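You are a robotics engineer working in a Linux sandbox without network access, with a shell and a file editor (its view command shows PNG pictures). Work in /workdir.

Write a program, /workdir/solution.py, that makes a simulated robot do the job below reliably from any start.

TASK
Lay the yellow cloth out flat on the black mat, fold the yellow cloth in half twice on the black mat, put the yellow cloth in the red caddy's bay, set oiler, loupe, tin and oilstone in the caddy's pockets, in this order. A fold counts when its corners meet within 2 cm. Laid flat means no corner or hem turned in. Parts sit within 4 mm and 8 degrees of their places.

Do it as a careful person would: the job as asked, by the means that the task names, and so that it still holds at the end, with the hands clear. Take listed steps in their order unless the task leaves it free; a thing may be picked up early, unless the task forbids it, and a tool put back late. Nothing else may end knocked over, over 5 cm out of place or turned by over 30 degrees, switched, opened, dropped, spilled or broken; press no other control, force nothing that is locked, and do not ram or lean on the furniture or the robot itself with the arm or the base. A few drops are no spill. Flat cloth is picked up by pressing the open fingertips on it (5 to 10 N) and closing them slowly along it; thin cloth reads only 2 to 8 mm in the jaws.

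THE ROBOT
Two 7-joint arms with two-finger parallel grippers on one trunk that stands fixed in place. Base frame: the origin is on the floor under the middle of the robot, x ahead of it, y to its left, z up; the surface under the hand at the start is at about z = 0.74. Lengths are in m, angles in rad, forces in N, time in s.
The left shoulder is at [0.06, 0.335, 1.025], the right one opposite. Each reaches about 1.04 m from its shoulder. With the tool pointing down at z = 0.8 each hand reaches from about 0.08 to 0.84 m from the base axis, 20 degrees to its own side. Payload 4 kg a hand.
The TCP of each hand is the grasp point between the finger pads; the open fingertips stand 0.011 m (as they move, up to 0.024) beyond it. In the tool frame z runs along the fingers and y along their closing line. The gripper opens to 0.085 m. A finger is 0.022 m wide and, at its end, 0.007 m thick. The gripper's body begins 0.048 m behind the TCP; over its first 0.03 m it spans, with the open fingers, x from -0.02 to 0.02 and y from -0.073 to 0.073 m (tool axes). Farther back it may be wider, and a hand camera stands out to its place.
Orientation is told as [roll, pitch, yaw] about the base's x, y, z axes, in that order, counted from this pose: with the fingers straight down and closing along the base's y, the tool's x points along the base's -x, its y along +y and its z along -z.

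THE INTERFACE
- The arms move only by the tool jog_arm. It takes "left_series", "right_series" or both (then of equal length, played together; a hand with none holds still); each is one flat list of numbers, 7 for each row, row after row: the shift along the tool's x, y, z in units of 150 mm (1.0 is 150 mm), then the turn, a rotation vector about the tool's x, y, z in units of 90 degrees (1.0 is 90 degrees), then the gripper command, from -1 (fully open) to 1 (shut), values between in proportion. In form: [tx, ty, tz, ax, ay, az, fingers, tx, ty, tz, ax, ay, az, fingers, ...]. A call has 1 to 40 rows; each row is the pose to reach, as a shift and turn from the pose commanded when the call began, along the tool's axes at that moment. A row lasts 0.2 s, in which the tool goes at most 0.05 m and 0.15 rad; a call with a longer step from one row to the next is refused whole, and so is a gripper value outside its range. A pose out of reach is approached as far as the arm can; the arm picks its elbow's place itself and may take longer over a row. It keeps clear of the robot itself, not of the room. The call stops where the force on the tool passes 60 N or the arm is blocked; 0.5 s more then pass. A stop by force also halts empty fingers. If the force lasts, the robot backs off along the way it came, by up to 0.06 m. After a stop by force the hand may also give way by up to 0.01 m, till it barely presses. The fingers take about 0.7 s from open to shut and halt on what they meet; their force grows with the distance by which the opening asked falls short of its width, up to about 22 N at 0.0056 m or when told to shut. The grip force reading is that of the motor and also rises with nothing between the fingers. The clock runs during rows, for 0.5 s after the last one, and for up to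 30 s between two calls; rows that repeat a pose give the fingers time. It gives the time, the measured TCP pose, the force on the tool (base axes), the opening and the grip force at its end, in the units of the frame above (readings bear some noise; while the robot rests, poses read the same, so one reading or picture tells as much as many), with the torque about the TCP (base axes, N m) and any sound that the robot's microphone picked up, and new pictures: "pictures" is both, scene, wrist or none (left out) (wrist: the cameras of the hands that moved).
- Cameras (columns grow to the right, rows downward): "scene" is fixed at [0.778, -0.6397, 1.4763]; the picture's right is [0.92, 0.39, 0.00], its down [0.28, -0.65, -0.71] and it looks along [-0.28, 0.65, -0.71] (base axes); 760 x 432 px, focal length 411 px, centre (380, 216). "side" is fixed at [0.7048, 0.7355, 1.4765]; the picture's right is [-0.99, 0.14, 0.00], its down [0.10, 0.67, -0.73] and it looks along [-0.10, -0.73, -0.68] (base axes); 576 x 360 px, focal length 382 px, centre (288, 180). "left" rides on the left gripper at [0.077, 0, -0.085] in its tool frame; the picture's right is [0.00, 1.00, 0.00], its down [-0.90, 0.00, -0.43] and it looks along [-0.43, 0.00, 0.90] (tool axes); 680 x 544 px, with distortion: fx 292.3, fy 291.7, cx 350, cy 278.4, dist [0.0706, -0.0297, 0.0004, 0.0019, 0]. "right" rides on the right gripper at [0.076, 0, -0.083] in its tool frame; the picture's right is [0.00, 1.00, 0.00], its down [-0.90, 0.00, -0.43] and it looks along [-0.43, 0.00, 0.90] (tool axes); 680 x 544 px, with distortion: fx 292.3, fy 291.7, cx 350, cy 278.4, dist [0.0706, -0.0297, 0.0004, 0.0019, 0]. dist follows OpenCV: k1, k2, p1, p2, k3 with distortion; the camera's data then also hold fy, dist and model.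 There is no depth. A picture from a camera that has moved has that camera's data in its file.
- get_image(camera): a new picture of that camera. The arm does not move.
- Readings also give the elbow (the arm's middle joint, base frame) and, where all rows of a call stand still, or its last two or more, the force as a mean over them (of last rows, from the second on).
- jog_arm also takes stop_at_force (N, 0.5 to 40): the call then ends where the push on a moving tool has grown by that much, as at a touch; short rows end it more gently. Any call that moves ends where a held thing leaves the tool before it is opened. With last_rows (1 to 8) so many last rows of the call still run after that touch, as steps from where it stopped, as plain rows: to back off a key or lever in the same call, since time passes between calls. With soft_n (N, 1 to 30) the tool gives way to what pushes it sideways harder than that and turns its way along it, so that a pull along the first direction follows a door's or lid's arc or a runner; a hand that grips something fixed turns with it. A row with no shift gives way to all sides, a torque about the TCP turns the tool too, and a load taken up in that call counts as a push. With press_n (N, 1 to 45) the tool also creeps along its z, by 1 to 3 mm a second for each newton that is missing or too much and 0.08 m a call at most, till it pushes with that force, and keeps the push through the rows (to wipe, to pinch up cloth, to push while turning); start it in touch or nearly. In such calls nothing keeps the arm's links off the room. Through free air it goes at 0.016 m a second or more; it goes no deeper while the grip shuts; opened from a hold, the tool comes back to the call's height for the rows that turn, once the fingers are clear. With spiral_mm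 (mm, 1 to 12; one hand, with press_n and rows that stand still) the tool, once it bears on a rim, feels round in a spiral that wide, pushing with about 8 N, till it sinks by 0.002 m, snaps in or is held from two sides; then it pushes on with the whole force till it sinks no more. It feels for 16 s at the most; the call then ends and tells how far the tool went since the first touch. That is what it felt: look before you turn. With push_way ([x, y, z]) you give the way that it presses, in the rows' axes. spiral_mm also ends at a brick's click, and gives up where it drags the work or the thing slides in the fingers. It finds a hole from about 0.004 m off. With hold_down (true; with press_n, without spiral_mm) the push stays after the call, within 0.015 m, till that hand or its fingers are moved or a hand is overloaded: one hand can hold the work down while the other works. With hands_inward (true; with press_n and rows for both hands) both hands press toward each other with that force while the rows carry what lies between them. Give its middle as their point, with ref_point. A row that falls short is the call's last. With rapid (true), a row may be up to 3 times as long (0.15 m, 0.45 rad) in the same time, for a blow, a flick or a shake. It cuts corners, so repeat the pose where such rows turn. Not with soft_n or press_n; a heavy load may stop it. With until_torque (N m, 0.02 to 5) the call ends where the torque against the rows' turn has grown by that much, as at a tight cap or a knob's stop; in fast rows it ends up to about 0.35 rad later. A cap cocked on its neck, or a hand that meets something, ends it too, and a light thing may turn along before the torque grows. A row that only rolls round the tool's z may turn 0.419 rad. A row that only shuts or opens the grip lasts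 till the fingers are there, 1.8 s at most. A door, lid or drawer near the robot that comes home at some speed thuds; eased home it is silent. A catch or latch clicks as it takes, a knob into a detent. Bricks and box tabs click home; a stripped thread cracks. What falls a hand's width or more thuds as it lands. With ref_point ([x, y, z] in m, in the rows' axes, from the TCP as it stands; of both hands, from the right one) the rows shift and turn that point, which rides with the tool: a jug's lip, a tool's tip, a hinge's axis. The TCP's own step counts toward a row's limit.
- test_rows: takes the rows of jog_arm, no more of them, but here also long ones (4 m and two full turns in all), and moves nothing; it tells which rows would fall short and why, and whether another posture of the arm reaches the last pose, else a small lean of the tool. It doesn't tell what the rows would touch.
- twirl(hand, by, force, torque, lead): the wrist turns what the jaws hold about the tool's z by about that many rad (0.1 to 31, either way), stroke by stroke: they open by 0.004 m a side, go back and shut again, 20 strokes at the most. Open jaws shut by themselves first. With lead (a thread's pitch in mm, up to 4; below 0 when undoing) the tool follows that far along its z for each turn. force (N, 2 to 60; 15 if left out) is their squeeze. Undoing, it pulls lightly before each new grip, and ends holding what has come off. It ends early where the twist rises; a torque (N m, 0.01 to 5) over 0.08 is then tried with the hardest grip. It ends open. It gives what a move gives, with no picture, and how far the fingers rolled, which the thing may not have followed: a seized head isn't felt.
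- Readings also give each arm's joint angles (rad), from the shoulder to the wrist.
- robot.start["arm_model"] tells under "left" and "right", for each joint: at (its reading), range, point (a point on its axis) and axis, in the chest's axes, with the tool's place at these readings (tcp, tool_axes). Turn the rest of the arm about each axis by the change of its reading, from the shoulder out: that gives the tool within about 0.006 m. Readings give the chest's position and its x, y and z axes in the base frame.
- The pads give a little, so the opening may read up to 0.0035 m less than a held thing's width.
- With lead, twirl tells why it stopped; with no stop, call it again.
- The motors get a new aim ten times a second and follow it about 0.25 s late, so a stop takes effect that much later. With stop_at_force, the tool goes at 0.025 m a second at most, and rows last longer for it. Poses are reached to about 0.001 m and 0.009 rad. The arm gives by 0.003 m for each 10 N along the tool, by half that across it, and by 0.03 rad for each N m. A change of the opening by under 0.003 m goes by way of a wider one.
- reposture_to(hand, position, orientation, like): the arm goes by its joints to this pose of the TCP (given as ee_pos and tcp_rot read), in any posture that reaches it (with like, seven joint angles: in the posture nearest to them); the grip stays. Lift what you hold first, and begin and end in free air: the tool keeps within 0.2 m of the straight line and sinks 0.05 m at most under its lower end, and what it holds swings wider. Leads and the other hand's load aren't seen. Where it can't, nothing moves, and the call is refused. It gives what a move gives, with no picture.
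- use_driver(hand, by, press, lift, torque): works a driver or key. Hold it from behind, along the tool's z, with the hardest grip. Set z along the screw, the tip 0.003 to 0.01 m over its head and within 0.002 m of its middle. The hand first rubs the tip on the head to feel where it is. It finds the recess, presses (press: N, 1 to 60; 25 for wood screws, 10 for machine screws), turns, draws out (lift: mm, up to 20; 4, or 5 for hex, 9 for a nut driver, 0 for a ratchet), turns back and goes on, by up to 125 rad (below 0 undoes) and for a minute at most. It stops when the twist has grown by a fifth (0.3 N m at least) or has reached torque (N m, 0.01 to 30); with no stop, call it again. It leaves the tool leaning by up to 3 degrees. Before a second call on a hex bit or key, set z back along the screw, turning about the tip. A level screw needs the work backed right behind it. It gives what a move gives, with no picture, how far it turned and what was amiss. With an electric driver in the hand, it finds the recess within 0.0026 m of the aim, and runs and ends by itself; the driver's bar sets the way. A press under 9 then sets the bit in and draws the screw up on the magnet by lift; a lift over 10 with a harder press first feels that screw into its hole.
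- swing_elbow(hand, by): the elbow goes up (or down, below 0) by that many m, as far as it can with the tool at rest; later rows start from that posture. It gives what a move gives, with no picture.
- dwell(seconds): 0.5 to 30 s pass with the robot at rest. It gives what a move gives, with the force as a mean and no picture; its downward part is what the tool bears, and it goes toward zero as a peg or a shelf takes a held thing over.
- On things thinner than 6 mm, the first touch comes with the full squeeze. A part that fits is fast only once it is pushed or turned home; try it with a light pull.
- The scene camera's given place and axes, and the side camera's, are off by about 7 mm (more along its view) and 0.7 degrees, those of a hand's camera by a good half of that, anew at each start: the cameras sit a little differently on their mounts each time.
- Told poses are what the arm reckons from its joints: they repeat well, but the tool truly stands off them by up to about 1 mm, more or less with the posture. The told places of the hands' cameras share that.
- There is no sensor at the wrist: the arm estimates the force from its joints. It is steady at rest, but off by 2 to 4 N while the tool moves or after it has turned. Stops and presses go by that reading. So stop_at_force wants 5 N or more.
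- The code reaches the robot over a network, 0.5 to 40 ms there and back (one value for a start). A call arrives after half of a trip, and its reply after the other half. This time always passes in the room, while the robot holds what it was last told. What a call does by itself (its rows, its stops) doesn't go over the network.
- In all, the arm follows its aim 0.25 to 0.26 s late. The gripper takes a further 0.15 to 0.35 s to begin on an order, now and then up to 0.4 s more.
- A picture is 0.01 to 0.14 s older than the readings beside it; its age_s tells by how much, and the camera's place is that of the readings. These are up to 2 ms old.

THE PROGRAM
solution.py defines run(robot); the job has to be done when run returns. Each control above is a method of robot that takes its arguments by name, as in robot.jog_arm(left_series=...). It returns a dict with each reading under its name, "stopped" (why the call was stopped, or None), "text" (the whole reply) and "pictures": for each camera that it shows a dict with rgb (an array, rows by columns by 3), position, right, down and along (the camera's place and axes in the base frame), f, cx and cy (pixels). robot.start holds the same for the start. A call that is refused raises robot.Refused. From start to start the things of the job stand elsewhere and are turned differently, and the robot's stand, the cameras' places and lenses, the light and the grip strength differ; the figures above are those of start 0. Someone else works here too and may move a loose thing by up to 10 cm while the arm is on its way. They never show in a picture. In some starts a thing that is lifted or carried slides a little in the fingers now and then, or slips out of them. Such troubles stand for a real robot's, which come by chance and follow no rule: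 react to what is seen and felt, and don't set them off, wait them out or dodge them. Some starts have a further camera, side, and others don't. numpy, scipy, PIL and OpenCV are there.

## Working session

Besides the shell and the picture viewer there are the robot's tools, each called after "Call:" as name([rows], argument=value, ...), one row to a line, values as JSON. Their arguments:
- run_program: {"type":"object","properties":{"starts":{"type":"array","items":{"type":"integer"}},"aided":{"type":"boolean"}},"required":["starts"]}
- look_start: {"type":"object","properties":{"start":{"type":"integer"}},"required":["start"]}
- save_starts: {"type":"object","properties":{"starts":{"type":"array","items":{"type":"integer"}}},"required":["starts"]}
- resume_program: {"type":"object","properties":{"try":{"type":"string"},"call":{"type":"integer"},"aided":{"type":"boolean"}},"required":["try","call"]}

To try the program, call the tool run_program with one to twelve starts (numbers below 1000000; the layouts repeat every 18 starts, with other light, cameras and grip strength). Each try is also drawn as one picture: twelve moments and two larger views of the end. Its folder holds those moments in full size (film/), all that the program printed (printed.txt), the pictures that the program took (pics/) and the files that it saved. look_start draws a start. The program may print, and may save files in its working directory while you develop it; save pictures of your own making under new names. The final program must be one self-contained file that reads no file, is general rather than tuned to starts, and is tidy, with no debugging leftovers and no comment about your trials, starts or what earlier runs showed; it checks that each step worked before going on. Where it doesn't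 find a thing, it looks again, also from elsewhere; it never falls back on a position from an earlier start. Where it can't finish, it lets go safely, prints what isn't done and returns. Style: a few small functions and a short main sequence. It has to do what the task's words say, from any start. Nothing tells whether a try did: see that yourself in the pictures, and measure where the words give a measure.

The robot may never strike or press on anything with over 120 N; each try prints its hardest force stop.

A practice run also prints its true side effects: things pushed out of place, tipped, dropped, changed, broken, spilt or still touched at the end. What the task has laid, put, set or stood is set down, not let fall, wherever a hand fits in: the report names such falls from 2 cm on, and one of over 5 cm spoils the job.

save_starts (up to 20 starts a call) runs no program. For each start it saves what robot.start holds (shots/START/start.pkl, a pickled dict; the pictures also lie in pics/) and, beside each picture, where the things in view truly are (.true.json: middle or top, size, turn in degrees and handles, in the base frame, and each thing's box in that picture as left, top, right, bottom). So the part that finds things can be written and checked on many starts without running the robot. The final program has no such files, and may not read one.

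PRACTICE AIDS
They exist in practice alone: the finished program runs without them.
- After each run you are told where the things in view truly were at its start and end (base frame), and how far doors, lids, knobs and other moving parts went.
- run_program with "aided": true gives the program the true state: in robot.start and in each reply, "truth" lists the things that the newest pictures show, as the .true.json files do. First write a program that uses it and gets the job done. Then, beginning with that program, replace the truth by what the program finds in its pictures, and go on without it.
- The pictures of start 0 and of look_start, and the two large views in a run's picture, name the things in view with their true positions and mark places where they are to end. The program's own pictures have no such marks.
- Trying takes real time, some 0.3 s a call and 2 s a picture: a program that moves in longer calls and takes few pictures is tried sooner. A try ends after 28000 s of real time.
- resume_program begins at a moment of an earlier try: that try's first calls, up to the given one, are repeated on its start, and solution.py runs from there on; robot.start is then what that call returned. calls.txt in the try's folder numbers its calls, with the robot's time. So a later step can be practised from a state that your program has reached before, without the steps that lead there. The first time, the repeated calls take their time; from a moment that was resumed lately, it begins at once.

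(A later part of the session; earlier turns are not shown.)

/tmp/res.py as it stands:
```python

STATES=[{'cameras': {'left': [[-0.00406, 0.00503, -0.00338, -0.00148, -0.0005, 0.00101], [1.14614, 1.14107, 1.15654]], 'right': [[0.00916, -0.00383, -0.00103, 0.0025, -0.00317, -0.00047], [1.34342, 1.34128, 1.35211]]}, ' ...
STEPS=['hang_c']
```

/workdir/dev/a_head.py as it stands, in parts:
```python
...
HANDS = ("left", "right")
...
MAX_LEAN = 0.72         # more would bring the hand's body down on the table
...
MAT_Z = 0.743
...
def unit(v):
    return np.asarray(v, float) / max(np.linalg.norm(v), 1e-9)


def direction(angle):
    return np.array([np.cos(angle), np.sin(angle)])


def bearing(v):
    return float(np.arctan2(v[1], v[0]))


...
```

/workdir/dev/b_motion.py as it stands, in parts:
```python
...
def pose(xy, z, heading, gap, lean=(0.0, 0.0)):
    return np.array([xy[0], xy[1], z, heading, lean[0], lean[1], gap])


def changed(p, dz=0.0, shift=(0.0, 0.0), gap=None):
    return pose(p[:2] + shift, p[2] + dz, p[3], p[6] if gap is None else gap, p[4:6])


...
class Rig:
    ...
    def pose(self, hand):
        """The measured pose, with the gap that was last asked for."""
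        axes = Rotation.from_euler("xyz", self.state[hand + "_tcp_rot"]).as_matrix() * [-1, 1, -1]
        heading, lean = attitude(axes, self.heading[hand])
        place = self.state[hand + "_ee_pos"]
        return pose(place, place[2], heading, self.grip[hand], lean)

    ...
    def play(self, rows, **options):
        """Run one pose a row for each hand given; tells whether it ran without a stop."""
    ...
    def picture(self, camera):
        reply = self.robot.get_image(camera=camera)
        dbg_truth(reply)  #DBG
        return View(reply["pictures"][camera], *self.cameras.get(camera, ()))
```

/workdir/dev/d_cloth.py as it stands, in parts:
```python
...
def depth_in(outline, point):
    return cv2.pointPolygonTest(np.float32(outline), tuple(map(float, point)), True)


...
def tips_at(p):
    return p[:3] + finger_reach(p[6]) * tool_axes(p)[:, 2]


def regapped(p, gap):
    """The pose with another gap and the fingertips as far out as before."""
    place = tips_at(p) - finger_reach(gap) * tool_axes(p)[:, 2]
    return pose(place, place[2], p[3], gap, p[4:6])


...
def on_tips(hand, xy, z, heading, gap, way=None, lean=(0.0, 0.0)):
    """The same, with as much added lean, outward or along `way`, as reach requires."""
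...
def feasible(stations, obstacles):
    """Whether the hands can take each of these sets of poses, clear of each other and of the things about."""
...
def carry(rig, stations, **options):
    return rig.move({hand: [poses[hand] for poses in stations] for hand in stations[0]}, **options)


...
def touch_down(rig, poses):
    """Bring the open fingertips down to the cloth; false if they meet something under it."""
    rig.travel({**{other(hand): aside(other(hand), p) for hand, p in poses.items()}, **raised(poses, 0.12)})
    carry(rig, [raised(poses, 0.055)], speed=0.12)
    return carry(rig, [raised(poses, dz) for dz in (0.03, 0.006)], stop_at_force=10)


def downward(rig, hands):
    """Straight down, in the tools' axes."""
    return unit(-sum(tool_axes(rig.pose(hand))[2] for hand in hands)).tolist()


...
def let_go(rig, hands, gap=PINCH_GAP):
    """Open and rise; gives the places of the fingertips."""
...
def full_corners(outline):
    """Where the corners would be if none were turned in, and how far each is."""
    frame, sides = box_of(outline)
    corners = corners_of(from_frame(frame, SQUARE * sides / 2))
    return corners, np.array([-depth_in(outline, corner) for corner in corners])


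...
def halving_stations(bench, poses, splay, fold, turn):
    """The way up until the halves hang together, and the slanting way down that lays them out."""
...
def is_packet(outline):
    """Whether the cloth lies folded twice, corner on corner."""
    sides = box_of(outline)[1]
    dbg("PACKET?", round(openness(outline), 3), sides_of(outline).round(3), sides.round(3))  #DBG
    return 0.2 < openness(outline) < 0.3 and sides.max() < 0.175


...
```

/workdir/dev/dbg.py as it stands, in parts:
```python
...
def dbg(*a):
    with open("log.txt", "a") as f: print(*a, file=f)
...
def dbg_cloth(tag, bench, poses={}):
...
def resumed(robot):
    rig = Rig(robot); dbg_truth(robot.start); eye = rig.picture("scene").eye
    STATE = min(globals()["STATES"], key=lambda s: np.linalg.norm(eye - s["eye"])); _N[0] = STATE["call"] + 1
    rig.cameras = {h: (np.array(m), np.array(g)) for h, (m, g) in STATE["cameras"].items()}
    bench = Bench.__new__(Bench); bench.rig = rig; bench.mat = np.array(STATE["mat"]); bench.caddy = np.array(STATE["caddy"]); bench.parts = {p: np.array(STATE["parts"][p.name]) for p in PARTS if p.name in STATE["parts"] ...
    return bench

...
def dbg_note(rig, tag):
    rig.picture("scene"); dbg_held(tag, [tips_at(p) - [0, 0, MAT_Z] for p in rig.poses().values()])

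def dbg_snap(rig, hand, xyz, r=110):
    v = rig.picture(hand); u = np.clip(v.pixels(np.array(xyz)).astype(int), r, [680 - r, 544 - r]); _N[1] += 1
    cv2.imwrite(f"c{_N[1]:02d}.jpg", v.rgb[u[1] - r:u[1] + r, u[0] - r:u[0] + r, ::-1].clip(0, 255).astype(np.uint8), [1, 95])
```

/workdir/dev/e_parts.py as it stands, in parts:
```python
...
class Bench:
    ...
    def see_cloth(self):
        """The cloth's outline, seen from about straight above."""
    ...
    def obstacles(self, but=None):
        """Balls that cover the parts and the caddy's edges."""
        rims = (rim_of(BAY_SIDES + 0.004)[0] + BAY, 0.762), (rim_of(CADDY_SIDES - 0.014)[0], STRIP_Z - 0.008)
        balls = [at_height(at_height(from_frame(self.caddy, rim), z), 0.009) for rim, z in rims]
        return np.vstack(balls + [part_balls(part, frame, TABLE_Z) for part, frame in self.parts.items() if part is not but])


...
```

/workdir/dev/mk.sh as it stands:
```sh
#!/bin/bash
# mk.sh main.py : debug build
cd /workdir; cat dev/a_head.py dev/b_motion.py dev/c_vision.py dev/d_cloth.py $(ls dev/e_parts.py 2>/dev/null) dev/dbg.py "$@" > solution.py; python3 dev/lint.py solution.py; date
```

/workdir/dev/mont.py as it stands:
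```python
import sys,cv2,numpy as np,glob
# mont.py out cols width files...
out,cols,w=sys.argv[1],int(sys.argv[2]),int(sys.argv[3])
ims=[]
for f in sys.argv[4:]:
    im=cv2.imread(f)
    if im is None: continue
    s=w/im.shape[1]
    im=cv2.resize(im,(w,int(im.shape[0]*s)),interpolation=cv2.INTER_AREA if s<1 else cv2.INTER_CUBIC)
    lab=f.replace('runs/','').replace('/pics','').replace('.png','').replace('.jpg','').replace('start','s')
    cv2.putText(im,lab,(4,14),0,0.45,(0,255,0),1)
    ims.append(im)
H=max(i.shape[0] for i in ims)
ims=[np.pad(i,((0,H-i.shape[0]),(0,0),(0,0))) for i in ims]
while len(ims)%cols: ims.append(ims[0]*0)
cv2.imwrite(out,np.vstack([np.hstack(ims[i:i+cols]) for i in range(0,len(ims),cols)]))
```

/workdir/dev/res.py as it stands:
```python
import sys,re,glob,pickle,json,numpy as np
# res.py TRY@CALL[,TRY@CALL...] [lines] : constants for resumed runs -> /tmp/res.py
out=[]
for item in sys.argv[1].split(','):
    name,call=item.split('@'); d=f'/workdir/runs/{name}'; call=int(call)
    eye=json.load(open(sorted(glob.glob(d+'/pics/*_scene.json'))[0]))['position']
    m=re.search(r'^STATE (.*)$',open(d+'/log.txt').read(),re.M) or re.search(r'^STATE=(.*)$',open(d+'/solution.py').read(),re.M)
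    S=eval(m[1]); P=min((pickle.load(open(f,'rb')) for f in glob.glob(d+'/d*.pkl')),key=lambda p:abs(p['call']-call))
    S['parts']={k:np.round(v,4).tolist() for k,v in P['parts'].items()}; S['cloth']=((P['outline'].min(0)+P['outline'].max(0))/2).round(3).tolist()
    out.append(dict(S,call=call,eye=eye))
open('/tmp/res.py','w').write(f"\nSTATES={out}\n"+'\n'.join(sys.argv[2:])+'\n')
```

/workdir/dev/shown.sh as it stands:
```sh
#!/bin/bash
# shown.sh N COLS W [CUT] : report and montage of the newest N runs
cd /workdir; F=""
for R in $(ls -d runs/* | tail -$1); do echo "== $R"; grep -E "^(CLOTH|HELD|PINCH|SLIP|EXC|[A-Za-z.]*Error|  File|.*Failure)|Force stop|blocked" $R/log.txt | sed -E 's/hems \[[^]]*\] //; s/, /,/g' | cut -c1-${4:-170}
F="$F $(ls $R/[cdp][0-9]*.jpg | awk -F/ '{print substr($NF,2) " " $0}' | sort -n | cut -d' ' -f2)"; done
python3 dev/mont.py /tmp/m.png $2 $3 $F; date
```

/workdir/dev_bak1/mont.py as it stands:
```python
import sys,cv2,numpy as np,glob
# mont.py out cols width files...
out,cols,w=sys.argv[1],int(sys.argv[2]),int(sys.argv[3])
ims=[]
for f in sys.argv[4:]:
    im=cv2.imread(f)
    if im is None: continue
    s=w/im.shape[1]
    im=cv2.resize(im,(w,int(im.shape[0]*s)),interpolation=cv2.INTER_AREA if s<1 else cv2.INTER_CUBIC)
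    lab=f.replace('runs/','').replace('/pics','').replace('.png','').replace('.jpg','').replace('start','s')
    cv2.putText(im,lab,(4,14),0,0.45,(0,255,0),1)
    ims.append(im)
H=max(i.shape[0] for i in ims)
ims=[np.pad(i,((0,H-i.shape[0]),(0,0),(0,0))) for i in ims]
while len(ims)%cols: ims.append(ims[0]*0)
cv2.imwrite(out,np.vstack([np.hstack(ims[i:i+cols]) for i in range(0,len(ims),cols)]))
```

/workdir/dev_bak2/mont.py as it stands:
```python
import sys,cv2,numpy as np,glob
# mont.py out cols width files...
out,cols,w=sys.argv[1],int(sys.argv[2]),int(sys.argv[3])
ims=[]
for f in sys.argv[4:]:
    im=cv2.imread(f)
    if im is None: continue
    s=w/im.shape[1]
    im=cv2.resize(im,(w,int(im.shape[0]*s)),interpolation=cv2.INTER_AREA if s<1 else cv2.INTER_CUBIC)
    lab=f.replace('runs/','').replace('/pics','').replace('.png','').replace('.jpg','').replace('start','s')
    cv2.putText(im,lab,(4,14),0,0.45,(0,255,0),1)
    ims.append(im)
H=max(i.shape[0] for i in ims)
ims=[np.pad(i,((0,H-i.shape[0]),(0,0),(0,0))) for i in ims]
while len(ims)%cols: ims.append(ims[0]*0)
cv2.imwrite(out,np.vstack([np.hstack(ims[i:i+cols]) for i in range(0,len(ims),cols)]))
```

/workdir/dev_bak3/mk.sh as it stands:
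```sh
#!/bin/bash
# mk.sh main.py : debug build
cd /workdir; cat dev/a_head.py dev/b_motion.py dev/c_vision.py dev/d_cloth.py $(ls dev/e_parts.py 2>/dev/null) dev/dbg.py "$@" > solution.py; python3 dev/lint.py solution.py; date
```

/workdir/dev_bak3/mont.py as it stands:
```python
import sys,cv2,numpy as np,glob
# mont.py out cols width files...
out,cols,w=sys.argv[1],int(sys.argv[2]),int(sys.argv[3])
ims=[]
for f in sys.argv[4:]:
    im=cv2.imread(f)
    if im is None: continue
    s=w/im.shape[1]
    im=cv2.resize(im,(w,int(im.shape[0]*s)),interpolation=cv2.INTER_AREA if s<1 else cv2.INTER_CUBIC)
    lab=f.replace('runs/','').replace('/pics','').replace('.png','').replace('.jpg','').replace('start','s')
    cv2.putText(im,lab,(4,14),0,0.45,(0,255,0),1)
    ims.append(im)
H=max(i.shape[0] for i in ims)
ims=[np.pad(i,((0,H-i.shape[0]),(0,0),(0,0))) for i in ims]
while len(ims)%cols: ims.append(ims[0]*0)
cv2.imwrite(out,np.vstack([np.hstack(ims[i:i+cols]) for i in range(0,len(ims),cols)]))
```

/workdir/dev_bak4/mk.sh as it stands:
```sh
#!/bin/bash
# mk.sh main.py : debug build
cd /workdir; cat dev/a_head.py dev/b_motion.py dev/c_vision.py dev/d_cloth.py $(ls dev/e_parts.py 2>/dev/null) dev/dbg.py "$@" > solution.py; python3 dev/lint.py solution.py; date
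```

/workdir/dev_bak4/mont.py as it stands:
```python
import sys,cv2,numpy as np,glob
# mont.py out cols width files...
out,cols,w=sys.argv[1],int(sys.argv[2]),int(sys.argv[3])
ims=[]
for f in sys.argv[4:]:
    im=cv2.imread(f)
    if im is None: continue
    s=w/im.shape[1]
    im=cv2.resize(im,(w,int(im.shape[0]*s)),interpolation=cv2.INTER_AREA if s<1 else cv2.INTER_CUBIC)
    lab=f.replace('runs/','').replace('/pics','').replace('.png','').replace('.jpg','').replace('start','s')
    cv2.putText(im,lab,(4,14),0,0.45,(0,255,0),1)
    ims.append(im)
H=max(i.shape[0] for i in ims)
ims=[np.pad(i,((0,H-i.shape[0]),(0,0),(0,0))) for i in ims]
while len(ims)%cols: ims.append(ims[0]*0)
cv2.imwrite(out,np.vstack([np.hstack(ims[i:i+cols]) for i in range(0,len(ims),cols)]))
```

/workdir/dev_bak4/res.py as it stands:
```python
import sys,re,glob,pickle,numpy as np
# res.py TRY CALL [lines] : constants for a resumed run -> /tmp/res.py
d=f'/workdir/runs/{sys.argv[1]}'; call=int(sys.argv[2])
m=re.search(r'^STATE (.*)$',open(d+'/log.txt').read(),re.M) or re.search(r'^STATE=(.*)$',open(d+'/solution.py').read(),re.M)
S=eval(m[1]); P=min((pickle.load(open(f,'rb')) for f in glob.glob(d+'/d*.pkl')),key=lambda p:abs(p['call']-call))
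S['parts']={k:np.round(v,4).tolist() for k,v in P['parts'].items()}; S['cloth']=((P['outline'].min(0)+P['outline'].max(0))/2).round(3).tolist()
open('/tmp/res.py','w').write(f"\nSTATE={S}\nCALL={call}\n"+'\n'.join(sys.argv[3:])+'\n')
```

```bash
cd /workdir; cat dev/e_parts.py; cat dev/e28.py; grep -n "def fold_again" -B60 -A40 dev_bak4/d_cloth.py | sed -n 1,140p
```

```text
# ---------------------------------------------------------------- seeing the caddy and the parts

def rim_of(sides):
    """Points round a circle or an oblong, and the outward direction at each."""
    if len(sides) == 1:
        normals = direction(np.arange(48) * np.pi / 24).T
        return normals * sides[0] / 2, normals
    normals = direction(np.arange(48) // 12 * np.pi / 2).T
    along = np.tile(np.linspace(-0.8, 0.8, 12), 4)[:, None]
    return (normals + along * leftward(normals.T).T) * sides / 2, normals


def fit_rim(view, image, frame, rim, z, spans):
    """Move a rim onto the edges where the image rises outward; gives its frame, its oversize and the share that fits."""
    def misfit(x):
        errors = np.sum((to_frame(x[:3], edge) - points) * normals, axis=1) - x[3]
        return 1000 * np.append(errors * (rise > 0), 0.002 * (x[2] - frame[2]))

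    points, normals = rim
    x = np.append(frame, 0.0)
    for span in spans:
        across = np.arange(-span, span, 0.00025)
        probes = from_frame(x[:3], points[:, None] + across[:, None] * normals[:, None])
        index, rise = steepest(view.sample(at_height(probes, z), image), 3)
        edge = from_frame(x[:3], points + (0.00025 * index[:, None] - span) * normals)
        fit = least_squares(misfit, x, loss="cauchy", f_scale=span * 120, x_scale=0.01)
        x = fit.x
    return x[:3], x[3], np.mean((np.abs(fit.fun[:-1]) < 1) & (rise > 0))


def spot_red(view):
    """The outline of the largest red patch, or None."""
    plan = Plan((0.6, 0.0), 1.0, STRIP_Z, 0.003)
    patches = plan.outlines(cv2.morphologyEx(view.sample(plan.points, view.mask(RED)), cv2.MORPH_CLOSE, np.ones((3, 3))) > 0.5)
    return patches[0] if patches and area(patches[0]) > 0.008 else None


def spot_caddy(view):
    """The caddy's frame, with its pockets toward -x, or None."""
    outline = spot_red(view)
    if outline is None or np.abs(np.sort(box_of(outline)[1]) - np.sort(CADDY_SIDES)).max() > 0.025:
        return None
    rims = [(rim_of(part.hole)[0] + part.pocket, rim_of(part.hole)[1]) for part in PARTS]
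    fits = [fit_rim(view, view.rgb[..., 0], box_of(outline)[0] + [0, 0, turn], np.hstack(rims), STRIP_Z, (0.008, 0.004, 0.003))
            for turn in np.arange(4) * np.pi / 2]
    frame = max(fits, key=lambda fit: fit[2])[0]
    dbg("CADDY", frame.round(4), [round(fit[2], 2) for fit in fits])  #DBG
    return np.array([*frame[:2], wrap(frame[2])])


def pocket_of(caddy, part):
    return np.array([*from_frame(caddy, part.pocket), caddy[2]])


def stencils(sides, angle, step):
    """Weights that average over a patch of these sides, and over the band round it."""
    local = to_frame([0, 0, angle], Plan((0, 0), 25.001 * step, 0.0, step).points[..., :2])
    beyond = np.linalg.norm(local, axis=2) - sides[0] / 2 if len(sides) == 1 else (np.abs(local) - np.divide(sides, 2)).max(2)
    return [np.float32(zone / zone.sum()) for zone in (beyond < 0, (beyond > 0.002) & (beyond < 0.012))]


def spot_part(view, part, near, half=0.4):
    """The rough frame of a standing part in a picture, or None."""
    plan = Plan(near, half, TABLE_Z + part.level - 0.003, 0.002)
    colours = np.dstack([view.sample(plan.points, view.mask(colour)) for colour in part.colours])
    angles, scores = np.arange(0, np.pi, np.pi if len(part.sides) == 1 else np.pi / 18), []
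    for angle in angles:
        patch, band = stencils(part.sides, angle, plan.step)
        rarest = np.atleast_3d(cv2.filter2D(colours, -1, patch)).min(2)
        scores.append(np.minimum(cv2.filter2D(colours.max(2), -1, patch), 6 * rarest) - cv2.filter2D(colours[..., 0], -1, band))
    scores = np.array(scores)
    best = np.unravel_index(np.argmax(scores - 0.4 * np.linalg.norm(plan.points[..., :2] - near[:2], axis=2)), scores.shape)
    SCORE[:] = [scores[best], scores]  #DBG
    return np.array([*plan.points[best[1:]][:2], angles[best[0]]]) if scores[best] > 0.55 else None


def measure_part(view, part, near, foot=TABLE_Z):
    """The exact frame of a part that stands at the height `foot` about under the camera, or None."""
    frame = spot_part(view, part, near, 0.06)
    if frame is None:
        return None
    image = np.log(view.rgb.max(2) + 20) if BLACK in part.colours else -np.float32(view.mask(part.colours[0]))
    frame, oversize, share = fit_rim(view, image, frame, rim_of(part.sides), foot + part.level, (0.006, 0.004, 0.003))
    dbg_part("PART", part, frame, oversize, share, view)  #DBG
    return frame if share > 0.6 and abs(oversize) < 0.0015 else None


def measure_pocket(view, part, caddy):
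    """The exact frame of the part's empty pocket, or None if it is not there."""
    frame, oversize, share = fit_rim(view, view.rgb[..., 0], pocket_of(caddy, part), rim_of(part.hole), STRIP_Z, (0.007, 0.004, 0.003))
    dbg("POCKET", part.name, np.round((frame - pocket_of(caddy, part)) * 1000, 1), round(oversize * 1000, 1), round(share, 2))  #DBG
    return frame if share > 0.65 and abs(oversize) < 0.0025 else None


class Bench:
    """Where the mat, the caddy and the parts were last seen."""

    def __init__(self, rig):
        self.rig, self.parts = rig, {}
        self.mat = calibrate(rig, find_mat(rig))
        red = spot_red(rig.picture("scene"))
        self.caddy = self.mat if red is None else red.mean(0)
        self.find_caddy()
        self.survey()
        self.cloth = self.front()

    def see_cloth(self):
        """The cloth's outline, seen from about straight above."""
        for _ in range(3):
            aim, outline = self.cloth, search(self.rig, "cloth", spot_cloth, self.cloth, 0.46)
            self.cloth = box_of(outline)[0][:2]
            if np.linalg.norm(self.cloth - aim) < 0.08:
                break
        return outline

    def find_caddy(self):
        self.caddy = search(self.rig, "caddy", spot_caddy, self.caddy[:2] - [0.04, 0], 0.42)

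    def front(self):
        """The middle of the table between the robot and the caddy."""
        return self.caddy[:2] - [0.26, 0]

    def survey(self):
        view = look(self.rig, nearest_hand(self.front()), self.front(), 0.45)
        for part in PARTS:
            frame = spot_part(view, part, self.parts.get(part, self.front()))
            if frame is not None:
                self.parts[part] = frame
                dbg_part("SEEN", part, frame, 0, SCORE[0], view)  #DBG

    def obstacles(self, but=None):
        """Balls that cover the parts and the caddy's edges."""
        rims = (rim_of(BAY_SIDES + 0.004)[0] + BAY, 0.762), (rim_of(CADDY_SIDES - 0.014)[0], STRIP_Z - 0.008)
        balls = [at_height(at_height(from_frame(self.caddy, rim), z), 0.009) for rim, z in rims]
        return np.vstack(balls + [part_balls(part, frame, TABLE_Z) for part, frame in self.parts.items() if part is not but])


def part_balls(part, frame, foot):
    rim = from_frame(frame, rim_of(np.subtract(part.sides, 0.016))[0][::3])
    balls = [[*xy, foot + z] for xy in rim for z in np.linspace(0.008, part.level - 0.006, int(part.level / 0.016) + 1)]
    return at_height(balls + [[*frame[:2], foot + z] for z in np.arange(part.height - 0.008, part.level - 0.01, -0.014)], 0.01)


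# ---------------------------------------------------------------- placing the parts

def grip_pose(part, xy, foot, heading, gap=0.0):
    """The hand round a part whose foot is at this place; the camera's side is the high one."""
    p = pose(xy, foot + part.level, heading, gap, part.lean * direction(heading))
    p[:3] -= (finger_reach(part.sides[0]) - part.bite) * tool_axes(p)[:, 2]
    return p


def camera_over(p, xy):
    """The pose shifted so that its camera stands straight over this place."""
    return changed(p, shift=xy[:2] - p[:2] - (tool_axes(p) @ [0.076, 0, -0.083])[:2])


def best_grip(bench, hand, part, frame, headings):
    """Of these headings, the one that is in reach and leaves the most room round the hand."""
    def merit(heading):
        p = grip_pose(part, frame, TABLE_Z, heading, part.sides[0] + 0.012)
        in_reach = all(reachable(hand, q) and stretch(hand, q) > ARM_FOLDED for q in (changed(p, 0.06), camera_over(p, frame)))
        room = min(clearance(body(hand, p), bench.obstacles(part)), 0.015)
        return in_reach + room - 0.003 * abs(heading - outward(hand, frame))

    return max((outward(hand, frame) + wrap(heading - outward(hand, frame)) for heading in headings), key=merit)


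def holds_part(rig, hand, part):
    return rig.grip[hand] == 0 and -0.011 < rig.gap(hand) - part.sides[0] < 0.004


def pick(bench, hand, part):
    """Find the part, look at it from straight above and grip it; true if the hand has it."""
    rig, near = bench.rig, bench.parts.get(part, bench.front())
    frame = bench.parts[part] = search(rig, part.name, lambda view: spot_part(view, part, near), near, 0.36)
    headings = np.arange(-1.5, 1.6, 0.15) + outward(hand, frame) if len(part.sides) == 1 else frame[2] + np.pi * np.array([-0.5, 0.5])
    heading, gap = best_grip(bench, hand, part, frame, headings), part.sides[0] + 0.014
    over = TABLE_Z + max(part.height - part.level + 0.03, 0.07)
    rig.travel({hand: leaned(hand, camera_over(grip_pose(part, frame, TABLE_Z + 0.13, heading, gap), frame)),
                other(hand): aside(other(hand), frame)})
    rig.go(hand, camera_over(grip_pose(part, frame, over, heading, gap), frame), speed=0.15, hold=1)
    exact = measure_part(rig.picture(hand), part, frame)
    if exact is None or np.linalg.norm(exact[:2] - frame[:2]) > 0.015:
        return False
    heading += wrap(exact[2] - frame[2], np.pi)
    rig.go(hand, *[grip_pose(part, exact, foot, heading, gap) for foot in (over, TABLE_Z + 0.04)], speed=0.12)
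    if rig.go(hand, grip_pose(part, exact, TABLE_Z, heading, gap), stop_at_force=7):
        rig.go(hand, grip_pose(part, exact, TABLE_Z, heading))
    if not holds_part(rig, hand, part):
        release(rig, hand, gap)
    return holds_part(rig, hand, part)


def release(rig, hand, gap):
    p = changed(rig.pose(hand), gap=gap)
    rig.go(hand, p)
    back = -0.03 * tool_axes(p)[:, 2]
    rig.go(hand, changed(p, back[2], back[:2]), leaned(hand, changed(p, 0.13, back[:2])), speed=0.12)


def lift_needed(obstacles, hand, part, p):
    """How far this pose must be raised for the hand and the part that it holds to be clear."""
    held = part_balls(part, [*tips_at(p)[:2], p[3] + np.pi / 2], tips_at(p)[2] + part.bite - part.level)
    balls = np.vstack([body(hand, changed(p, gap=part.sides[0])), held])
    return next((lift for lift in np.arange(0, 0.12, 0.005) if clearance(balls + [0, 0, lift, 0], obstacles) > 0.003), 0.12)


def carry_part(bench, hand, part, goal):
    """Take the part to the goal at the goal's height, round other things rather than over them; true if it is still held."""
    start, obstacles, shares, ways = bench.rig.pose(hand), bench.obstacles(part), np.linspace(0, 1, 15), []
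    start[2] = goal[2]
    for bend in (0, 0.04, -0.04, 0.08, -0.08, 0.12, -0.12):
        way = start + np.outer(shares, goal - start)
        way[:, :2] += np.outer(bend * np.sin(np.pi * shares), leftward(unit((goal - start)[:2])))
        way[:, 2] += ndimage.maximum_filter1d([lift_needed(obstacles, hand, part, p) for p in way], 3)
        ways.append((way[:, 2].max() + way[:, 2].mean() + 0.1 * abs(bend), way))
    bench.rig.go(hand, *[leaned(hand, p) for p in min(ways, key=lambda way: way[0])[1]], speed=0.1, hold=1)
    return holds_part(bench.rig, hand, part)


def over_pocket(bench, hand, part):
    """Carry the part to the caddy and measure its pocket; gives the pose that seats it, or None."""
    rig, pocket = bench.rig, pocket_of(bench.caddy, part)
    headings = [part.heading] if part.lean else [side * part.heading + turn for side in (-1, 1) for turn in (0, np.pi)]
    heading = best_grip(bench, hand, part, pocket, pocket[2] + np.array(headings))
    if not carry_part(bench, hand, part, camera_over(grip_pose(part, pocket, STRIP_Z + 0.012, heading), pocket)):
        return None
    exact = measure_pocket(rig.picture(hand), part, bench.caddy)
    if exact is None:
        return None
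    bench.caddy[:2] += (exact - pocket)[:2]
    return grip_pose(part, exact, FLOOR_Z, heading)


def seat(rig, hand, part, seated):
    """Lower the part into its pocket, feeling round for it if it meets the rim; true if it went in."""
    rig.go(hand, changed(seated, rig.pose(hand)[2] - seated[2]), speed=0.1)
    rig.go(hand, changed(seated, 0.02), changed(seated, -0.001), speed=0.015, stop_at_force=6)
    if holds_part(rig, hand, part) and rig.pose(hand)[2] > seated[2] + 0.005:
        rig.play({hand: [rig.pose(hand)] * 5}, press_n=8, spiral_mm=5, push_way=downward(rig, [hand]))
    return rig.pose(hand)[2] < seated[2] + 0.011


def put_back(bench, hand, part, picked):
    """Stand the part where it was taken from."""
    if carry_part(bench, hand, part, changed(picked, 0.032)):
        bench.rig.go(hand, changed(picked, -0.002), stop_at_force=6)


def sits(bench, hand, part):
    """Whether the part is seen upright at the bottom of its pocket."""
    pocket = pocket_of(bench.caddy, part)
    p = camera_over(pose(pocket, 0.9, outward(hand, pocket), FULL_GAP), pocket)
    bench.rig.travel({hand: leaned(hand, p), other(hand): aside(other(hand), pocket)})
    frame = measure_part(bench.rig.picture(hand), part, pocket, FLOOR_Z)
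    askew = frame is None or (len(part.sides) == 2 and abs(wrap(frame[2] - pocket[2], np.pi)) > 0.1)
    return not askew and np.linalg.norm(frame[:2] - pocket[:2]) < 0.004


def set_part(bench, part):
    """Set a part in its pocket."""
    rig, hand = bench.rig, nearest_hand(bench.caddy)
    for _ in range(6):
        if not pick(bench, hand, part):
            continue
        picked = rig.pose(hand)
        seated = over_pocket(bench, hand, part)
        if (seated is None or not seat(rig, hand, part, seated)) and holds_part(rig, hand, part):
            put_back(bench, hand, part, picked)
        release(rig, hand, part.sides[0] + 0.005)
        if sits(bench, hand, part):
            bench.parts[part] = pocket_of(bench.caddy, part)
            return
        bench.find_caddy()
    raise Failure(f"the {part.name} does not sit in its pocket")
SCORE = []  #DBG

def end_pinches(corners):
    along = bearing(corners[1:3].mean(0) - corners[[0, 3]].mean(0))
    grips = ("left", corners[3], along - np.pi / 4, DM), ("right", corners[0], along + np.pi / 4, DK)
    return {hand: level_pinch(hand, corner + depth * direction(inward), inward, 0.06, lean=0.7) for hand, corner, inward, depth in grips}

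_note = dbg_note
def dbg_note(rig, tag):
    _note(rig, tag + str([p[3:6].round(2).tolist() for p in rig.poses().values()]) * (tag == "low"))
    dbg_snap(rig, "left", tips_at(rig.pose("right")), 80)

def rolled_over(poses, way, share, places, height, gap=0.0):
    axis, result = at_height(leftward(way), 0.0), {}
    for hand, xy in places.items():
        axes = tool_axes(poses[hand])
        side = np.sign(axis @ axes[:, 2])
        splay = Rotation.from_rotvec(SPLAY * share * side * unit(np.cross(axes[:, 2], axis)))
        roll = Rotation.from_euler("z", ROLL * share ** 2 * side)
        turned = Rotation.from_rotvec(1.05 * share * axis) * splay * Rotation.from_matrix(axes) * roll
        heading, lean = attitude(turned.as_matrix(), poses[hand][3])
        result[hand] = on_tips(hand, xy, MAT_Z + height, heading, gap, way, lean)
    return result

def lay_over(rig, poses, way, far):
    across, starts = unit(far[0] - far[1]), np.array([tips_at(rig.pose(hand))[:2] for hand in HANDS])
    width = np.linalg.norm(tips_at(poses["left"]) - tips_at(poses["right"])) - SHRINK
    ends = far.mean(0) + np.outer([width / 2, -width / 2], across)
    def station(back, share, height, gap=0.0, out=0.0):
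        return rolled_over(poses, way, share, dict(zip(HANDS, ends + back * leftward(across) + np.outer([out, -out], across))), height, gap)
    carry(rig, [station(*s) for s in ((0.1, 0.75, 0.11), (0.04, 1, 0.055), (BACK, 1, LOW))], speed=0.07)
    dbg_note(rig, "low"); dbg("HELD F", rig.state["left_ft_force"], rig.state["right_ft_force"])
    carry(rig, [station(BACK, 1, LOW, gap) for gap in (0.008, 0.008, 0.016, 0.016)], speed=0.04)
    dbg_note(rig, "opened")
    carry(rig, [station(BACK - 0.025, 1, LOW, 0.016, 0.025)], speed=0.04)
    dbg_note(rig, "out")

@guarded
def run(robot):
    bench = resumed(robot); rig = bench.rig
    fold_again(bench, bench.see_cloth()); is_packet(bench.see_cloth()); dbg_cloth("end", bench)
474-        if carry(bench.rig, up, speed=0.1, hold=2) and carry(bench.rig, down, speed=0.1):
475-            way = unit(middle_of(down[-1]) - middle_of(down[0]))
476-            dbg_note(bench.rig, "laid")  #DBG
477-            carry(bench.rig, [{hand: changed(p, 0, run * way, 0.014) for hand, p in down[-1].items()}
478-                              for run in (0.001, 0.002, 0.003, 0.004, 0.045)], speed=0.04)
479-        let_go(bench.rig, HANDS, 0.014)
480-
481-
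482-def rolled_over(poses, way, share, places, height, gap=0.0):
483-    """The hands that hold the strip's end, at these places and turned over along `way` by this share."""
484-    axis, result = at_height(leftward(way), 0.0), {}
485-    for hand, xy in places.items():
486-        axes = tool_axes(poses[hand])
487-        side = np.sign(axis @ axes[:, 2])
488-        splay = Rotation.from_rotvec(0.5 * share * side * unit(np.cross(axes[:, 2], axis)))
489-        roll = Rotation.from_euler("z", 0.8 * share ** 2 * side)
490-        turned = Rotation.from_rotvec(1.05 * share * axis) * splay * Rotation.from_matrix(axes) * roll
491-        heading, lean = attitude(turned.as_matrix(), poses[hand][3])
492-        result[hand] = on_tips(hand, xy, MAT_Z + height, heading, gap, way, lean)
493-    return result
494-
495-
496-def far_corners(rig, way):
497-    """The corners at the strip's lying end, each seen from the hand on its side; None if they do not show."""
498-    outlines = [spot_cloth(rig.picture(hand)) for hand in HANDS]
499-    if any(outline is None for outline in outlines):
500-        return None
501-    return np.array([outline[np.argmax(outline @ (way + side * leftward(way)))] for outline, side in zip(outlines, (0.7, -0.7))])
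502-
503-
504-def slacken(rig, poses, way, ends):
505-    """Bring the hands closer until the hem between them no longer pulls; gives their places."""
506-    def pull():
507-        return np.subtract(rig.state["right_ft_force"], rig.state["left_ft_force"])[:2] @ leftward(way) / 2
508-
509-    for _ in range(5):
510-        before, ends = pull(), ends + np.outer([-0.002, 0.002], leftward(way))
511-        carry(rig, [rolled_over(poses, way, 1, dict(zip(HANDS, ends)), 0.04)])
512-        dbg("PULL", before, pull())  #DBG
513-        if before - pull() < 1:
514-            break
515-    return ends
516-
517-
518-def lay_over(rig, poses, way, far):
519-    """Carry the lifted end of the strip over to these far corners and let go, first of the crease, then of the hems."""
520-    across, starts = leftward(way), np.array([tips_at(rig.pose(hand))[:2] for hand in HANDS])
521-    half = (tips_at(poses["left"]) - tips_at(poses["right"]))[:2] / 2 + 0.3 * ((far[0] - far[1]) @ way) * way
522-    ends = far.mean(0) - 0.035 * way + 0.002 * across + np.outer([1, -1], half)
523-    arc = (0.5, 0.75, 0.11), (0.9, 1, 0.06), (1, 1, 0.04)
524-    if carry(rig, [rolled_over(poses, way, share, dict(zip(HANDS, starts + part * (ends - starts))), height)
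525-                   for part, share, height in arc], speed=0.07):
526-        places = {"left": slacken(rig, poses, way, ends)[0], "right": far[1] - 0.029 * way + 0.029 * across}
527-        for hand, xy in places.items():
528-            dbg_note(rig, "before " + hand)  #DBG
529-            carry(rig, [rolled_over(poses, way, 1, {hand: xy}, 0.04, gap) for gap in (0, 0, 0, 0.008, 0.018, 0.035)], speed=0.04)
530-        dbg_note(rig, "opened")  #DBG
531-        carry(rig, [{hand: changed(rig.pose(hand), 0.02, side * across) for hand, side in zip(HANDS, (0.03, -0.03))}], speed=0.05)
532-
533-
534:def fold_again(bench, outline):
535-    """Lift the strip's near end, which draws the strip within reach, and lay that end on the other."""
536-    rig, corners = bench.rig, corners_of(outline)
537-    poses, way = end_pinches(corners), unit(corners[1:3].mean(0) - corners[[0, 3]].mean(0))
538-    dbg_cloth("fold2", bench, poses)  #DBG
539-    if not (feasible([poses], bench.obstacles()) and pinch(rig, poses)):
540-        return
541-    poses = rig.poses()
542-    dbg_note(rig, "pinched")  #DBG
543-    starts = np.array([tips_at(p)[:2] for p in poses.values()]) + np.outer([0.003, -0.003], leftward(way))
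544-    drawn = starts - (to_frame(bench.mat, starts.mean(0))[0] + 0.21) * way
545-    lift = [rolled_over(poses, way, share, dict(zip(HANDS, places)), height)
546-            for share, places, height in ((0.15, starts, 0.06), (0.4, drawn, 0.15))]
547-    far = far_corners(rig, way) if carry(rig, lift, speed=0.07) else None
548-    dbg_held("far", far)  #DBG
549-    if far is not None:
550-        lay_over(rig, poses, way, far)
551-    let_go(rig, HANDS)
552-
553-
554-def is_strip(mat, outline):
555-    """Whether the cloth lies folded once, corner on corner."""
556-    sides = sides_of(outline)
557-    dbg("STRIP?", round(openness(outline), 3), sides.round(3), box_of(outline)[1].round(3))  #DBG
558-    return on_mat(mat, outline) and sides[::2].min() > HEMS[0] - 0.02 and np.all(np.abs(sides[1::2] - 0.13) < 0.025)
559-
560-
561-def is_packet(outline):
562-    """Whether the cloth lies folded twice, corner on corner."""
563-    sides = box_of(outline)[1]
564-    dbg("PACKET?", round(openness(outline), 3), sides_of(outline).round(3), sides.round(3))  #DBG
565-    return 0.2 < openness(outline) < 0.3 and sides.max() < 0.175
566-
567-
568-def in_bay(caddy, outline):
569-    return np.all(np.abs(to_frame(caddy, outline) - BAY) < BAY_SIDES / 2)
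570-
571-
572-def stow(bench, outline):
573-    """Take the folded cloth by its four corners together and draw it over the rim into the bay."""
574-    rig, corners, hand = bench.rig, corners_of(outline), nearest_hand(bench.caddy)
```

```bash
cd /workdir; cat > dev/e33.py <<'EOF'

def rel(tag, rig):
    rig.picture("scene"); c = np.array(TRUTH["yellow cloth"]["own_corners"])
    if not C0: C0.append(c)
    dbg("HELD", tag, [round(rig.gap(h) * 1000, 1) for h in HANDS], "z", [round((tips_at(regapped(rig.pose(h), rig.grip[h]))[2] - MAT_Z) * 1000, 1) for h in HANDS], "F", [rig.state[h + "_ft_force"][2] for h in HANDS], np.round((c - C0[0]) * 1000).astype(int).tolist())
C0 = []

def shot(rig, hand="right"):
    dbg_snap(rig, hand, tips_at(rig.pose(hand)), 100)

def crease_pinches(bench, outline, fold, turn):
    corners = full_corners(outline)[0]
    middles = corners[2:].mean(0), corners[:2].mean(0)
    inwards = np.outer([1, -1], unit(middles[1] - middles[0]))
    spots = [middle + (inset - depth_in(outline, middle)) * inward for middle, inward, inset in zip(middles, inwards, INSETS)]
    for splay in np.arange(0, MAX_LEAN, 0.02):
        poses = {hand: on_tips(hand, spot, MAT_Z, bearing(inwards[0]), gap, inward, splay * inward)
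                 for hand, spot, inward, gap in zip(HANDS, spots, inwards, GAPS)}
        if feasible([poses], bench.obstacles()):
            dbg("HELD splay", splay, [p.round(2).tolist() for p in poses.values()])
            return poses, splay
    return None, None

def shut_along(rig, poses, ends, press):
    rows, count = {}, int(max(abs(rig.gap(hand) - end) for hand, end in ends.items()) / 0.0035) + 2
    for hand, p in poses.items():
        p = changed(p, rig.pose(hand)[2] - regapped(p, rig.gap(hand))[2])
        gaps = np.linspace(rig.gap(hand), ends[hand], count) if hand in ends else np.full(count, rig.grip[hand])
        rows[hand] = [regapped(p, gap) for gap in np.pad(gaps, (2, 2), "edge")]
    return rig.play(rows, press_n=press, push_way=downward(rig, poses))

@guarded
def run(robot):
    bench = resumed(robot); rig = bench.rig
    outline = bench.see_cloth()
    poses, splay = crease_pinches(bench, outline, F2, 0)
    dbg_cloth("fold2", bench, poses)
    touch_down(rig, poses); rel("down", rig); shot(rig)
    for ends, press in ORDER:
        if press >= 1:
            any(shut_along(rig, poses, ends, press) for _ in range(12))
        else:
            carry(rig, [{h: changed(regapped(poses[h], gap), press) for h, gap in ends.items()}], speed=0.02, hold=2)
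        rel(str(ends), rig); shot(rig)
    for dz in (0.022, 0.05):
        carry(rig, [{h: changed(regapped(p, 0), dz) for h, p in poses.items()}], speed=0.04); rel("lift", rig); shot(rig)
    up, down = halving_stations(bench, rig.poses(), splay, F2, 0)
    carry(rig, up, speed=0.1, hold=2); dbg_note(rig, "up"); shot(rig)
    carry(rig, down, speed=0.1); dbg_note(rig, "laid"); shot(rig)
    bench.cloth = np.mean(let_go(rig, HANDS, 0.02), axis=0) - 0.07 * direction(F2.way)
    is_packet(bench.see_cloth()); dbg_cloth("end", bench)
EOF
python3 dev/res.py 064_start7@104,064_start1@103,057_start15@111 "F2=FOLDS[1]._replace(start=(-0.17,0),way=0.0,lean=0.0)" "INSETS=(0.011,0.015); GAPS=(0.048,0.062)" "ORDER=[({'left':0},9)]+[({'right':g},9) for g in (0.05,0.04,0.03,0.02,0.012,0)]"; dev/mk.sh /tmp/res.py dev/e33.py; ls runs | tail -3
```

```text
unused: ['put_cloth_away', 'set_part', 'STATES']
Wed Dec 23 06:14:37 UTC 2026
074_start1
075_start7
076_start1
```

Call:
resume_program(try="064_start7", call=104, aided=true)

```text
start 7: the program ran to its end; ended at 302 s after 46 calls; force stops 0; side effects: none; picture: runs/077_start7/film.png
truly, at the start (base frame, m): yellow cloth middle [0.344, -0.173, 0.757], its own corners [[0.271, -0.233, 0.741], [0.3, -0.135, 0.741], [0.358, -0.042, 0.741], [0.314, -0.217, 0.742]], 26% lying open; black mat top [0.67, 0.145, 0.743], turned -90.0 degrees; red caddy's bay top [0.732, -0.21, 0.744], turned -90.0 degrees; black loupe middle [0.477, -0.125, 0.76], turned -107.0 degrees; small oiler middle [0.412, -0.244, 0.799], turned 134.0 degrees; marking blue tin middle [0.389, 0.031, 0.756], turned 131.0 degrees; orange oilstone middle [0.525, -0.311, 0.752], turned 108.0 degrees; blue lead middle [0.562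, -0.475, 0.746]; red caddy middle [0.7, -0.21, 0.755], turned -90.0 degrees; blue plug middle [0.682, -0.433, 0.751], turned -90.0 degrees; blue plug middle [0.682, -0.517, 0.751], turned -90.0 degrees; yellow plug middle [0.682, -0.583, 0.751], turned -90.0 degrees; yellow lead middle [0.562, -0.625, 0.746]; yellow plug middle [0.682, -0.667, 0.751], turned -90.0 degrees
truly, at the end (base frame, m): yellow cloth middle [0.613, 0.108, 0.747], its own corners [[0.528, 0.053, 0.748], [0.544, 0.043, 0.755], [0.566, 0.026, 0.748], [0.559, 0.031, 0.75]], 29% lying open; black mat top [0.67, 0.145, 0.743], turned -90.0 degrees; red caddy's bay top [0.732, -0.21, 0.744], turned -90.0 degrees; black loupe middle [0.477, -0.125, 0.76], turned -107.0 degrees; small oiler middle [0.412, -0.244, 0.799], turned 134.0 degrees; marking blue tin middle [0.389, 0.031, 0.756], turned 131.0 degrees; orange oilstone middle [0.525, -0.311, 0.752], turned 108.0 degrees; red caddy middle [0.7, -0.21, 0.755], turned -90.0 degrees; blue lead middle [0.562, -0.475, 0.746]; blue plug middle [0.682, -0.433, 0.751], turned -90.0 degrees; blue plug middle [0.682, -0.517, 0.751], turned -90.0 degrees
```

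```bash
cd /workdir; dev/shown.sh 1 5 380 200
```

```text
== runs/077_start7
HELD splay 0.4 [[0.65,0.18,0.77,-1.61,-0.02,-0.4,0.05],[0.64,0.05,0.76,-1.61,0.02,0.4,0.06]]
CLOTH fold2 [[0.494,0.053,0.748],[0.495,0.049,0.753],[0.792,0.037,0.746],[0.792,0.038,0.744]] 0.51 0.754 spread 0.298 #107
HELD down [48.4,62.4] z [np.float64(10.1),np.float64(9.0)] F [1.4,0.7] [[0,0,0],[0,0,0],[0,0,0],[0,0,0]]
HELD {'left': 0} [5.6,62.8] z [np.float64(4.8),np.float64(5.4)] F [10.6,8.6] [[1,13,-1],[3,17,0],[0,8,0],[0,8,0]]
HELD {'right': 0.05} [5.6,49.7] z [np.float64(4.8),np.float64(5.6)] F [10.7,10.0] [[4,14,-1],[5,17,0],[-9,3,0],[-9,3,0]]
HELD {'right': 0.04} [5.6,40.4] z [np.float64(4.6),np.float64(5.3)] F [11.6,11.0] [[10,9,-1],[11,13,1],[-11,1,0],[-11,0,0]]
HELD {'right': 0.03} [5.6,29.6] z [np.float64(4.5),np.float64(5.3)] F [11.3,10.0] [[16,3,-1],[17,7,1],[-16,-4,1],[-16,-4,0]]
HELD {'right': 0.02} [2.9,20.0] z [np.float64(4.2),np.float64(5.5)] F [10.8,9.5] [[20,-3,-1],[22,1,0],[-21,-6,1],[-22,-7,0]]
HELD {'right': 0.012} [2.9,12.7] z [np.float64(4.3),np.float64(5.7)] F [10.1,9.9] [[23,-7,-1],[25,-4,1],[-26,-10,1],[-28,-12,0]]
HELD {'right': 0} [2.9,3.2] z [np.float64(4.3),np.float64(5.4)] F [9.0,9.4] [[23,-7,0],[32,-8,-1],[-29,-12,1],[-31,-14,0]]
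HELD lift [2.9,3.2] z [np.float64(19.8),np.float64(18.4)] F [0.9,-0.4] [[17,-7,-1],[25,-8,-1],[-36,-14,2],[-38,-16,0]]
HELD lift [2.9,3.2] z [np.float64(54.5),np.float64(53.8)] F [-0.5,-1.4] [[29,-1,-1],[37,-1,-2],[-52,-15,1],[-54,-17,0]]
HELD up [[500,172,139],[501,57,139]] [[517,55,1],[449,52,26],[510,32,23],[504,33,19]]
HELD laid [[666,172,15],[666,59,16]] [[529,53,4],[544,43,12],[566,26,4],[560,31,8]]
CLOTH end [[0.528,0.053,0.748],[0.544,0.043,0.755],[0.566,0.026,0.748],[0.559,0.031,0.75]] 0.29 0.76 spread 0.047 #150
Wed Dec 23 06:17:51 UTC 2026
```

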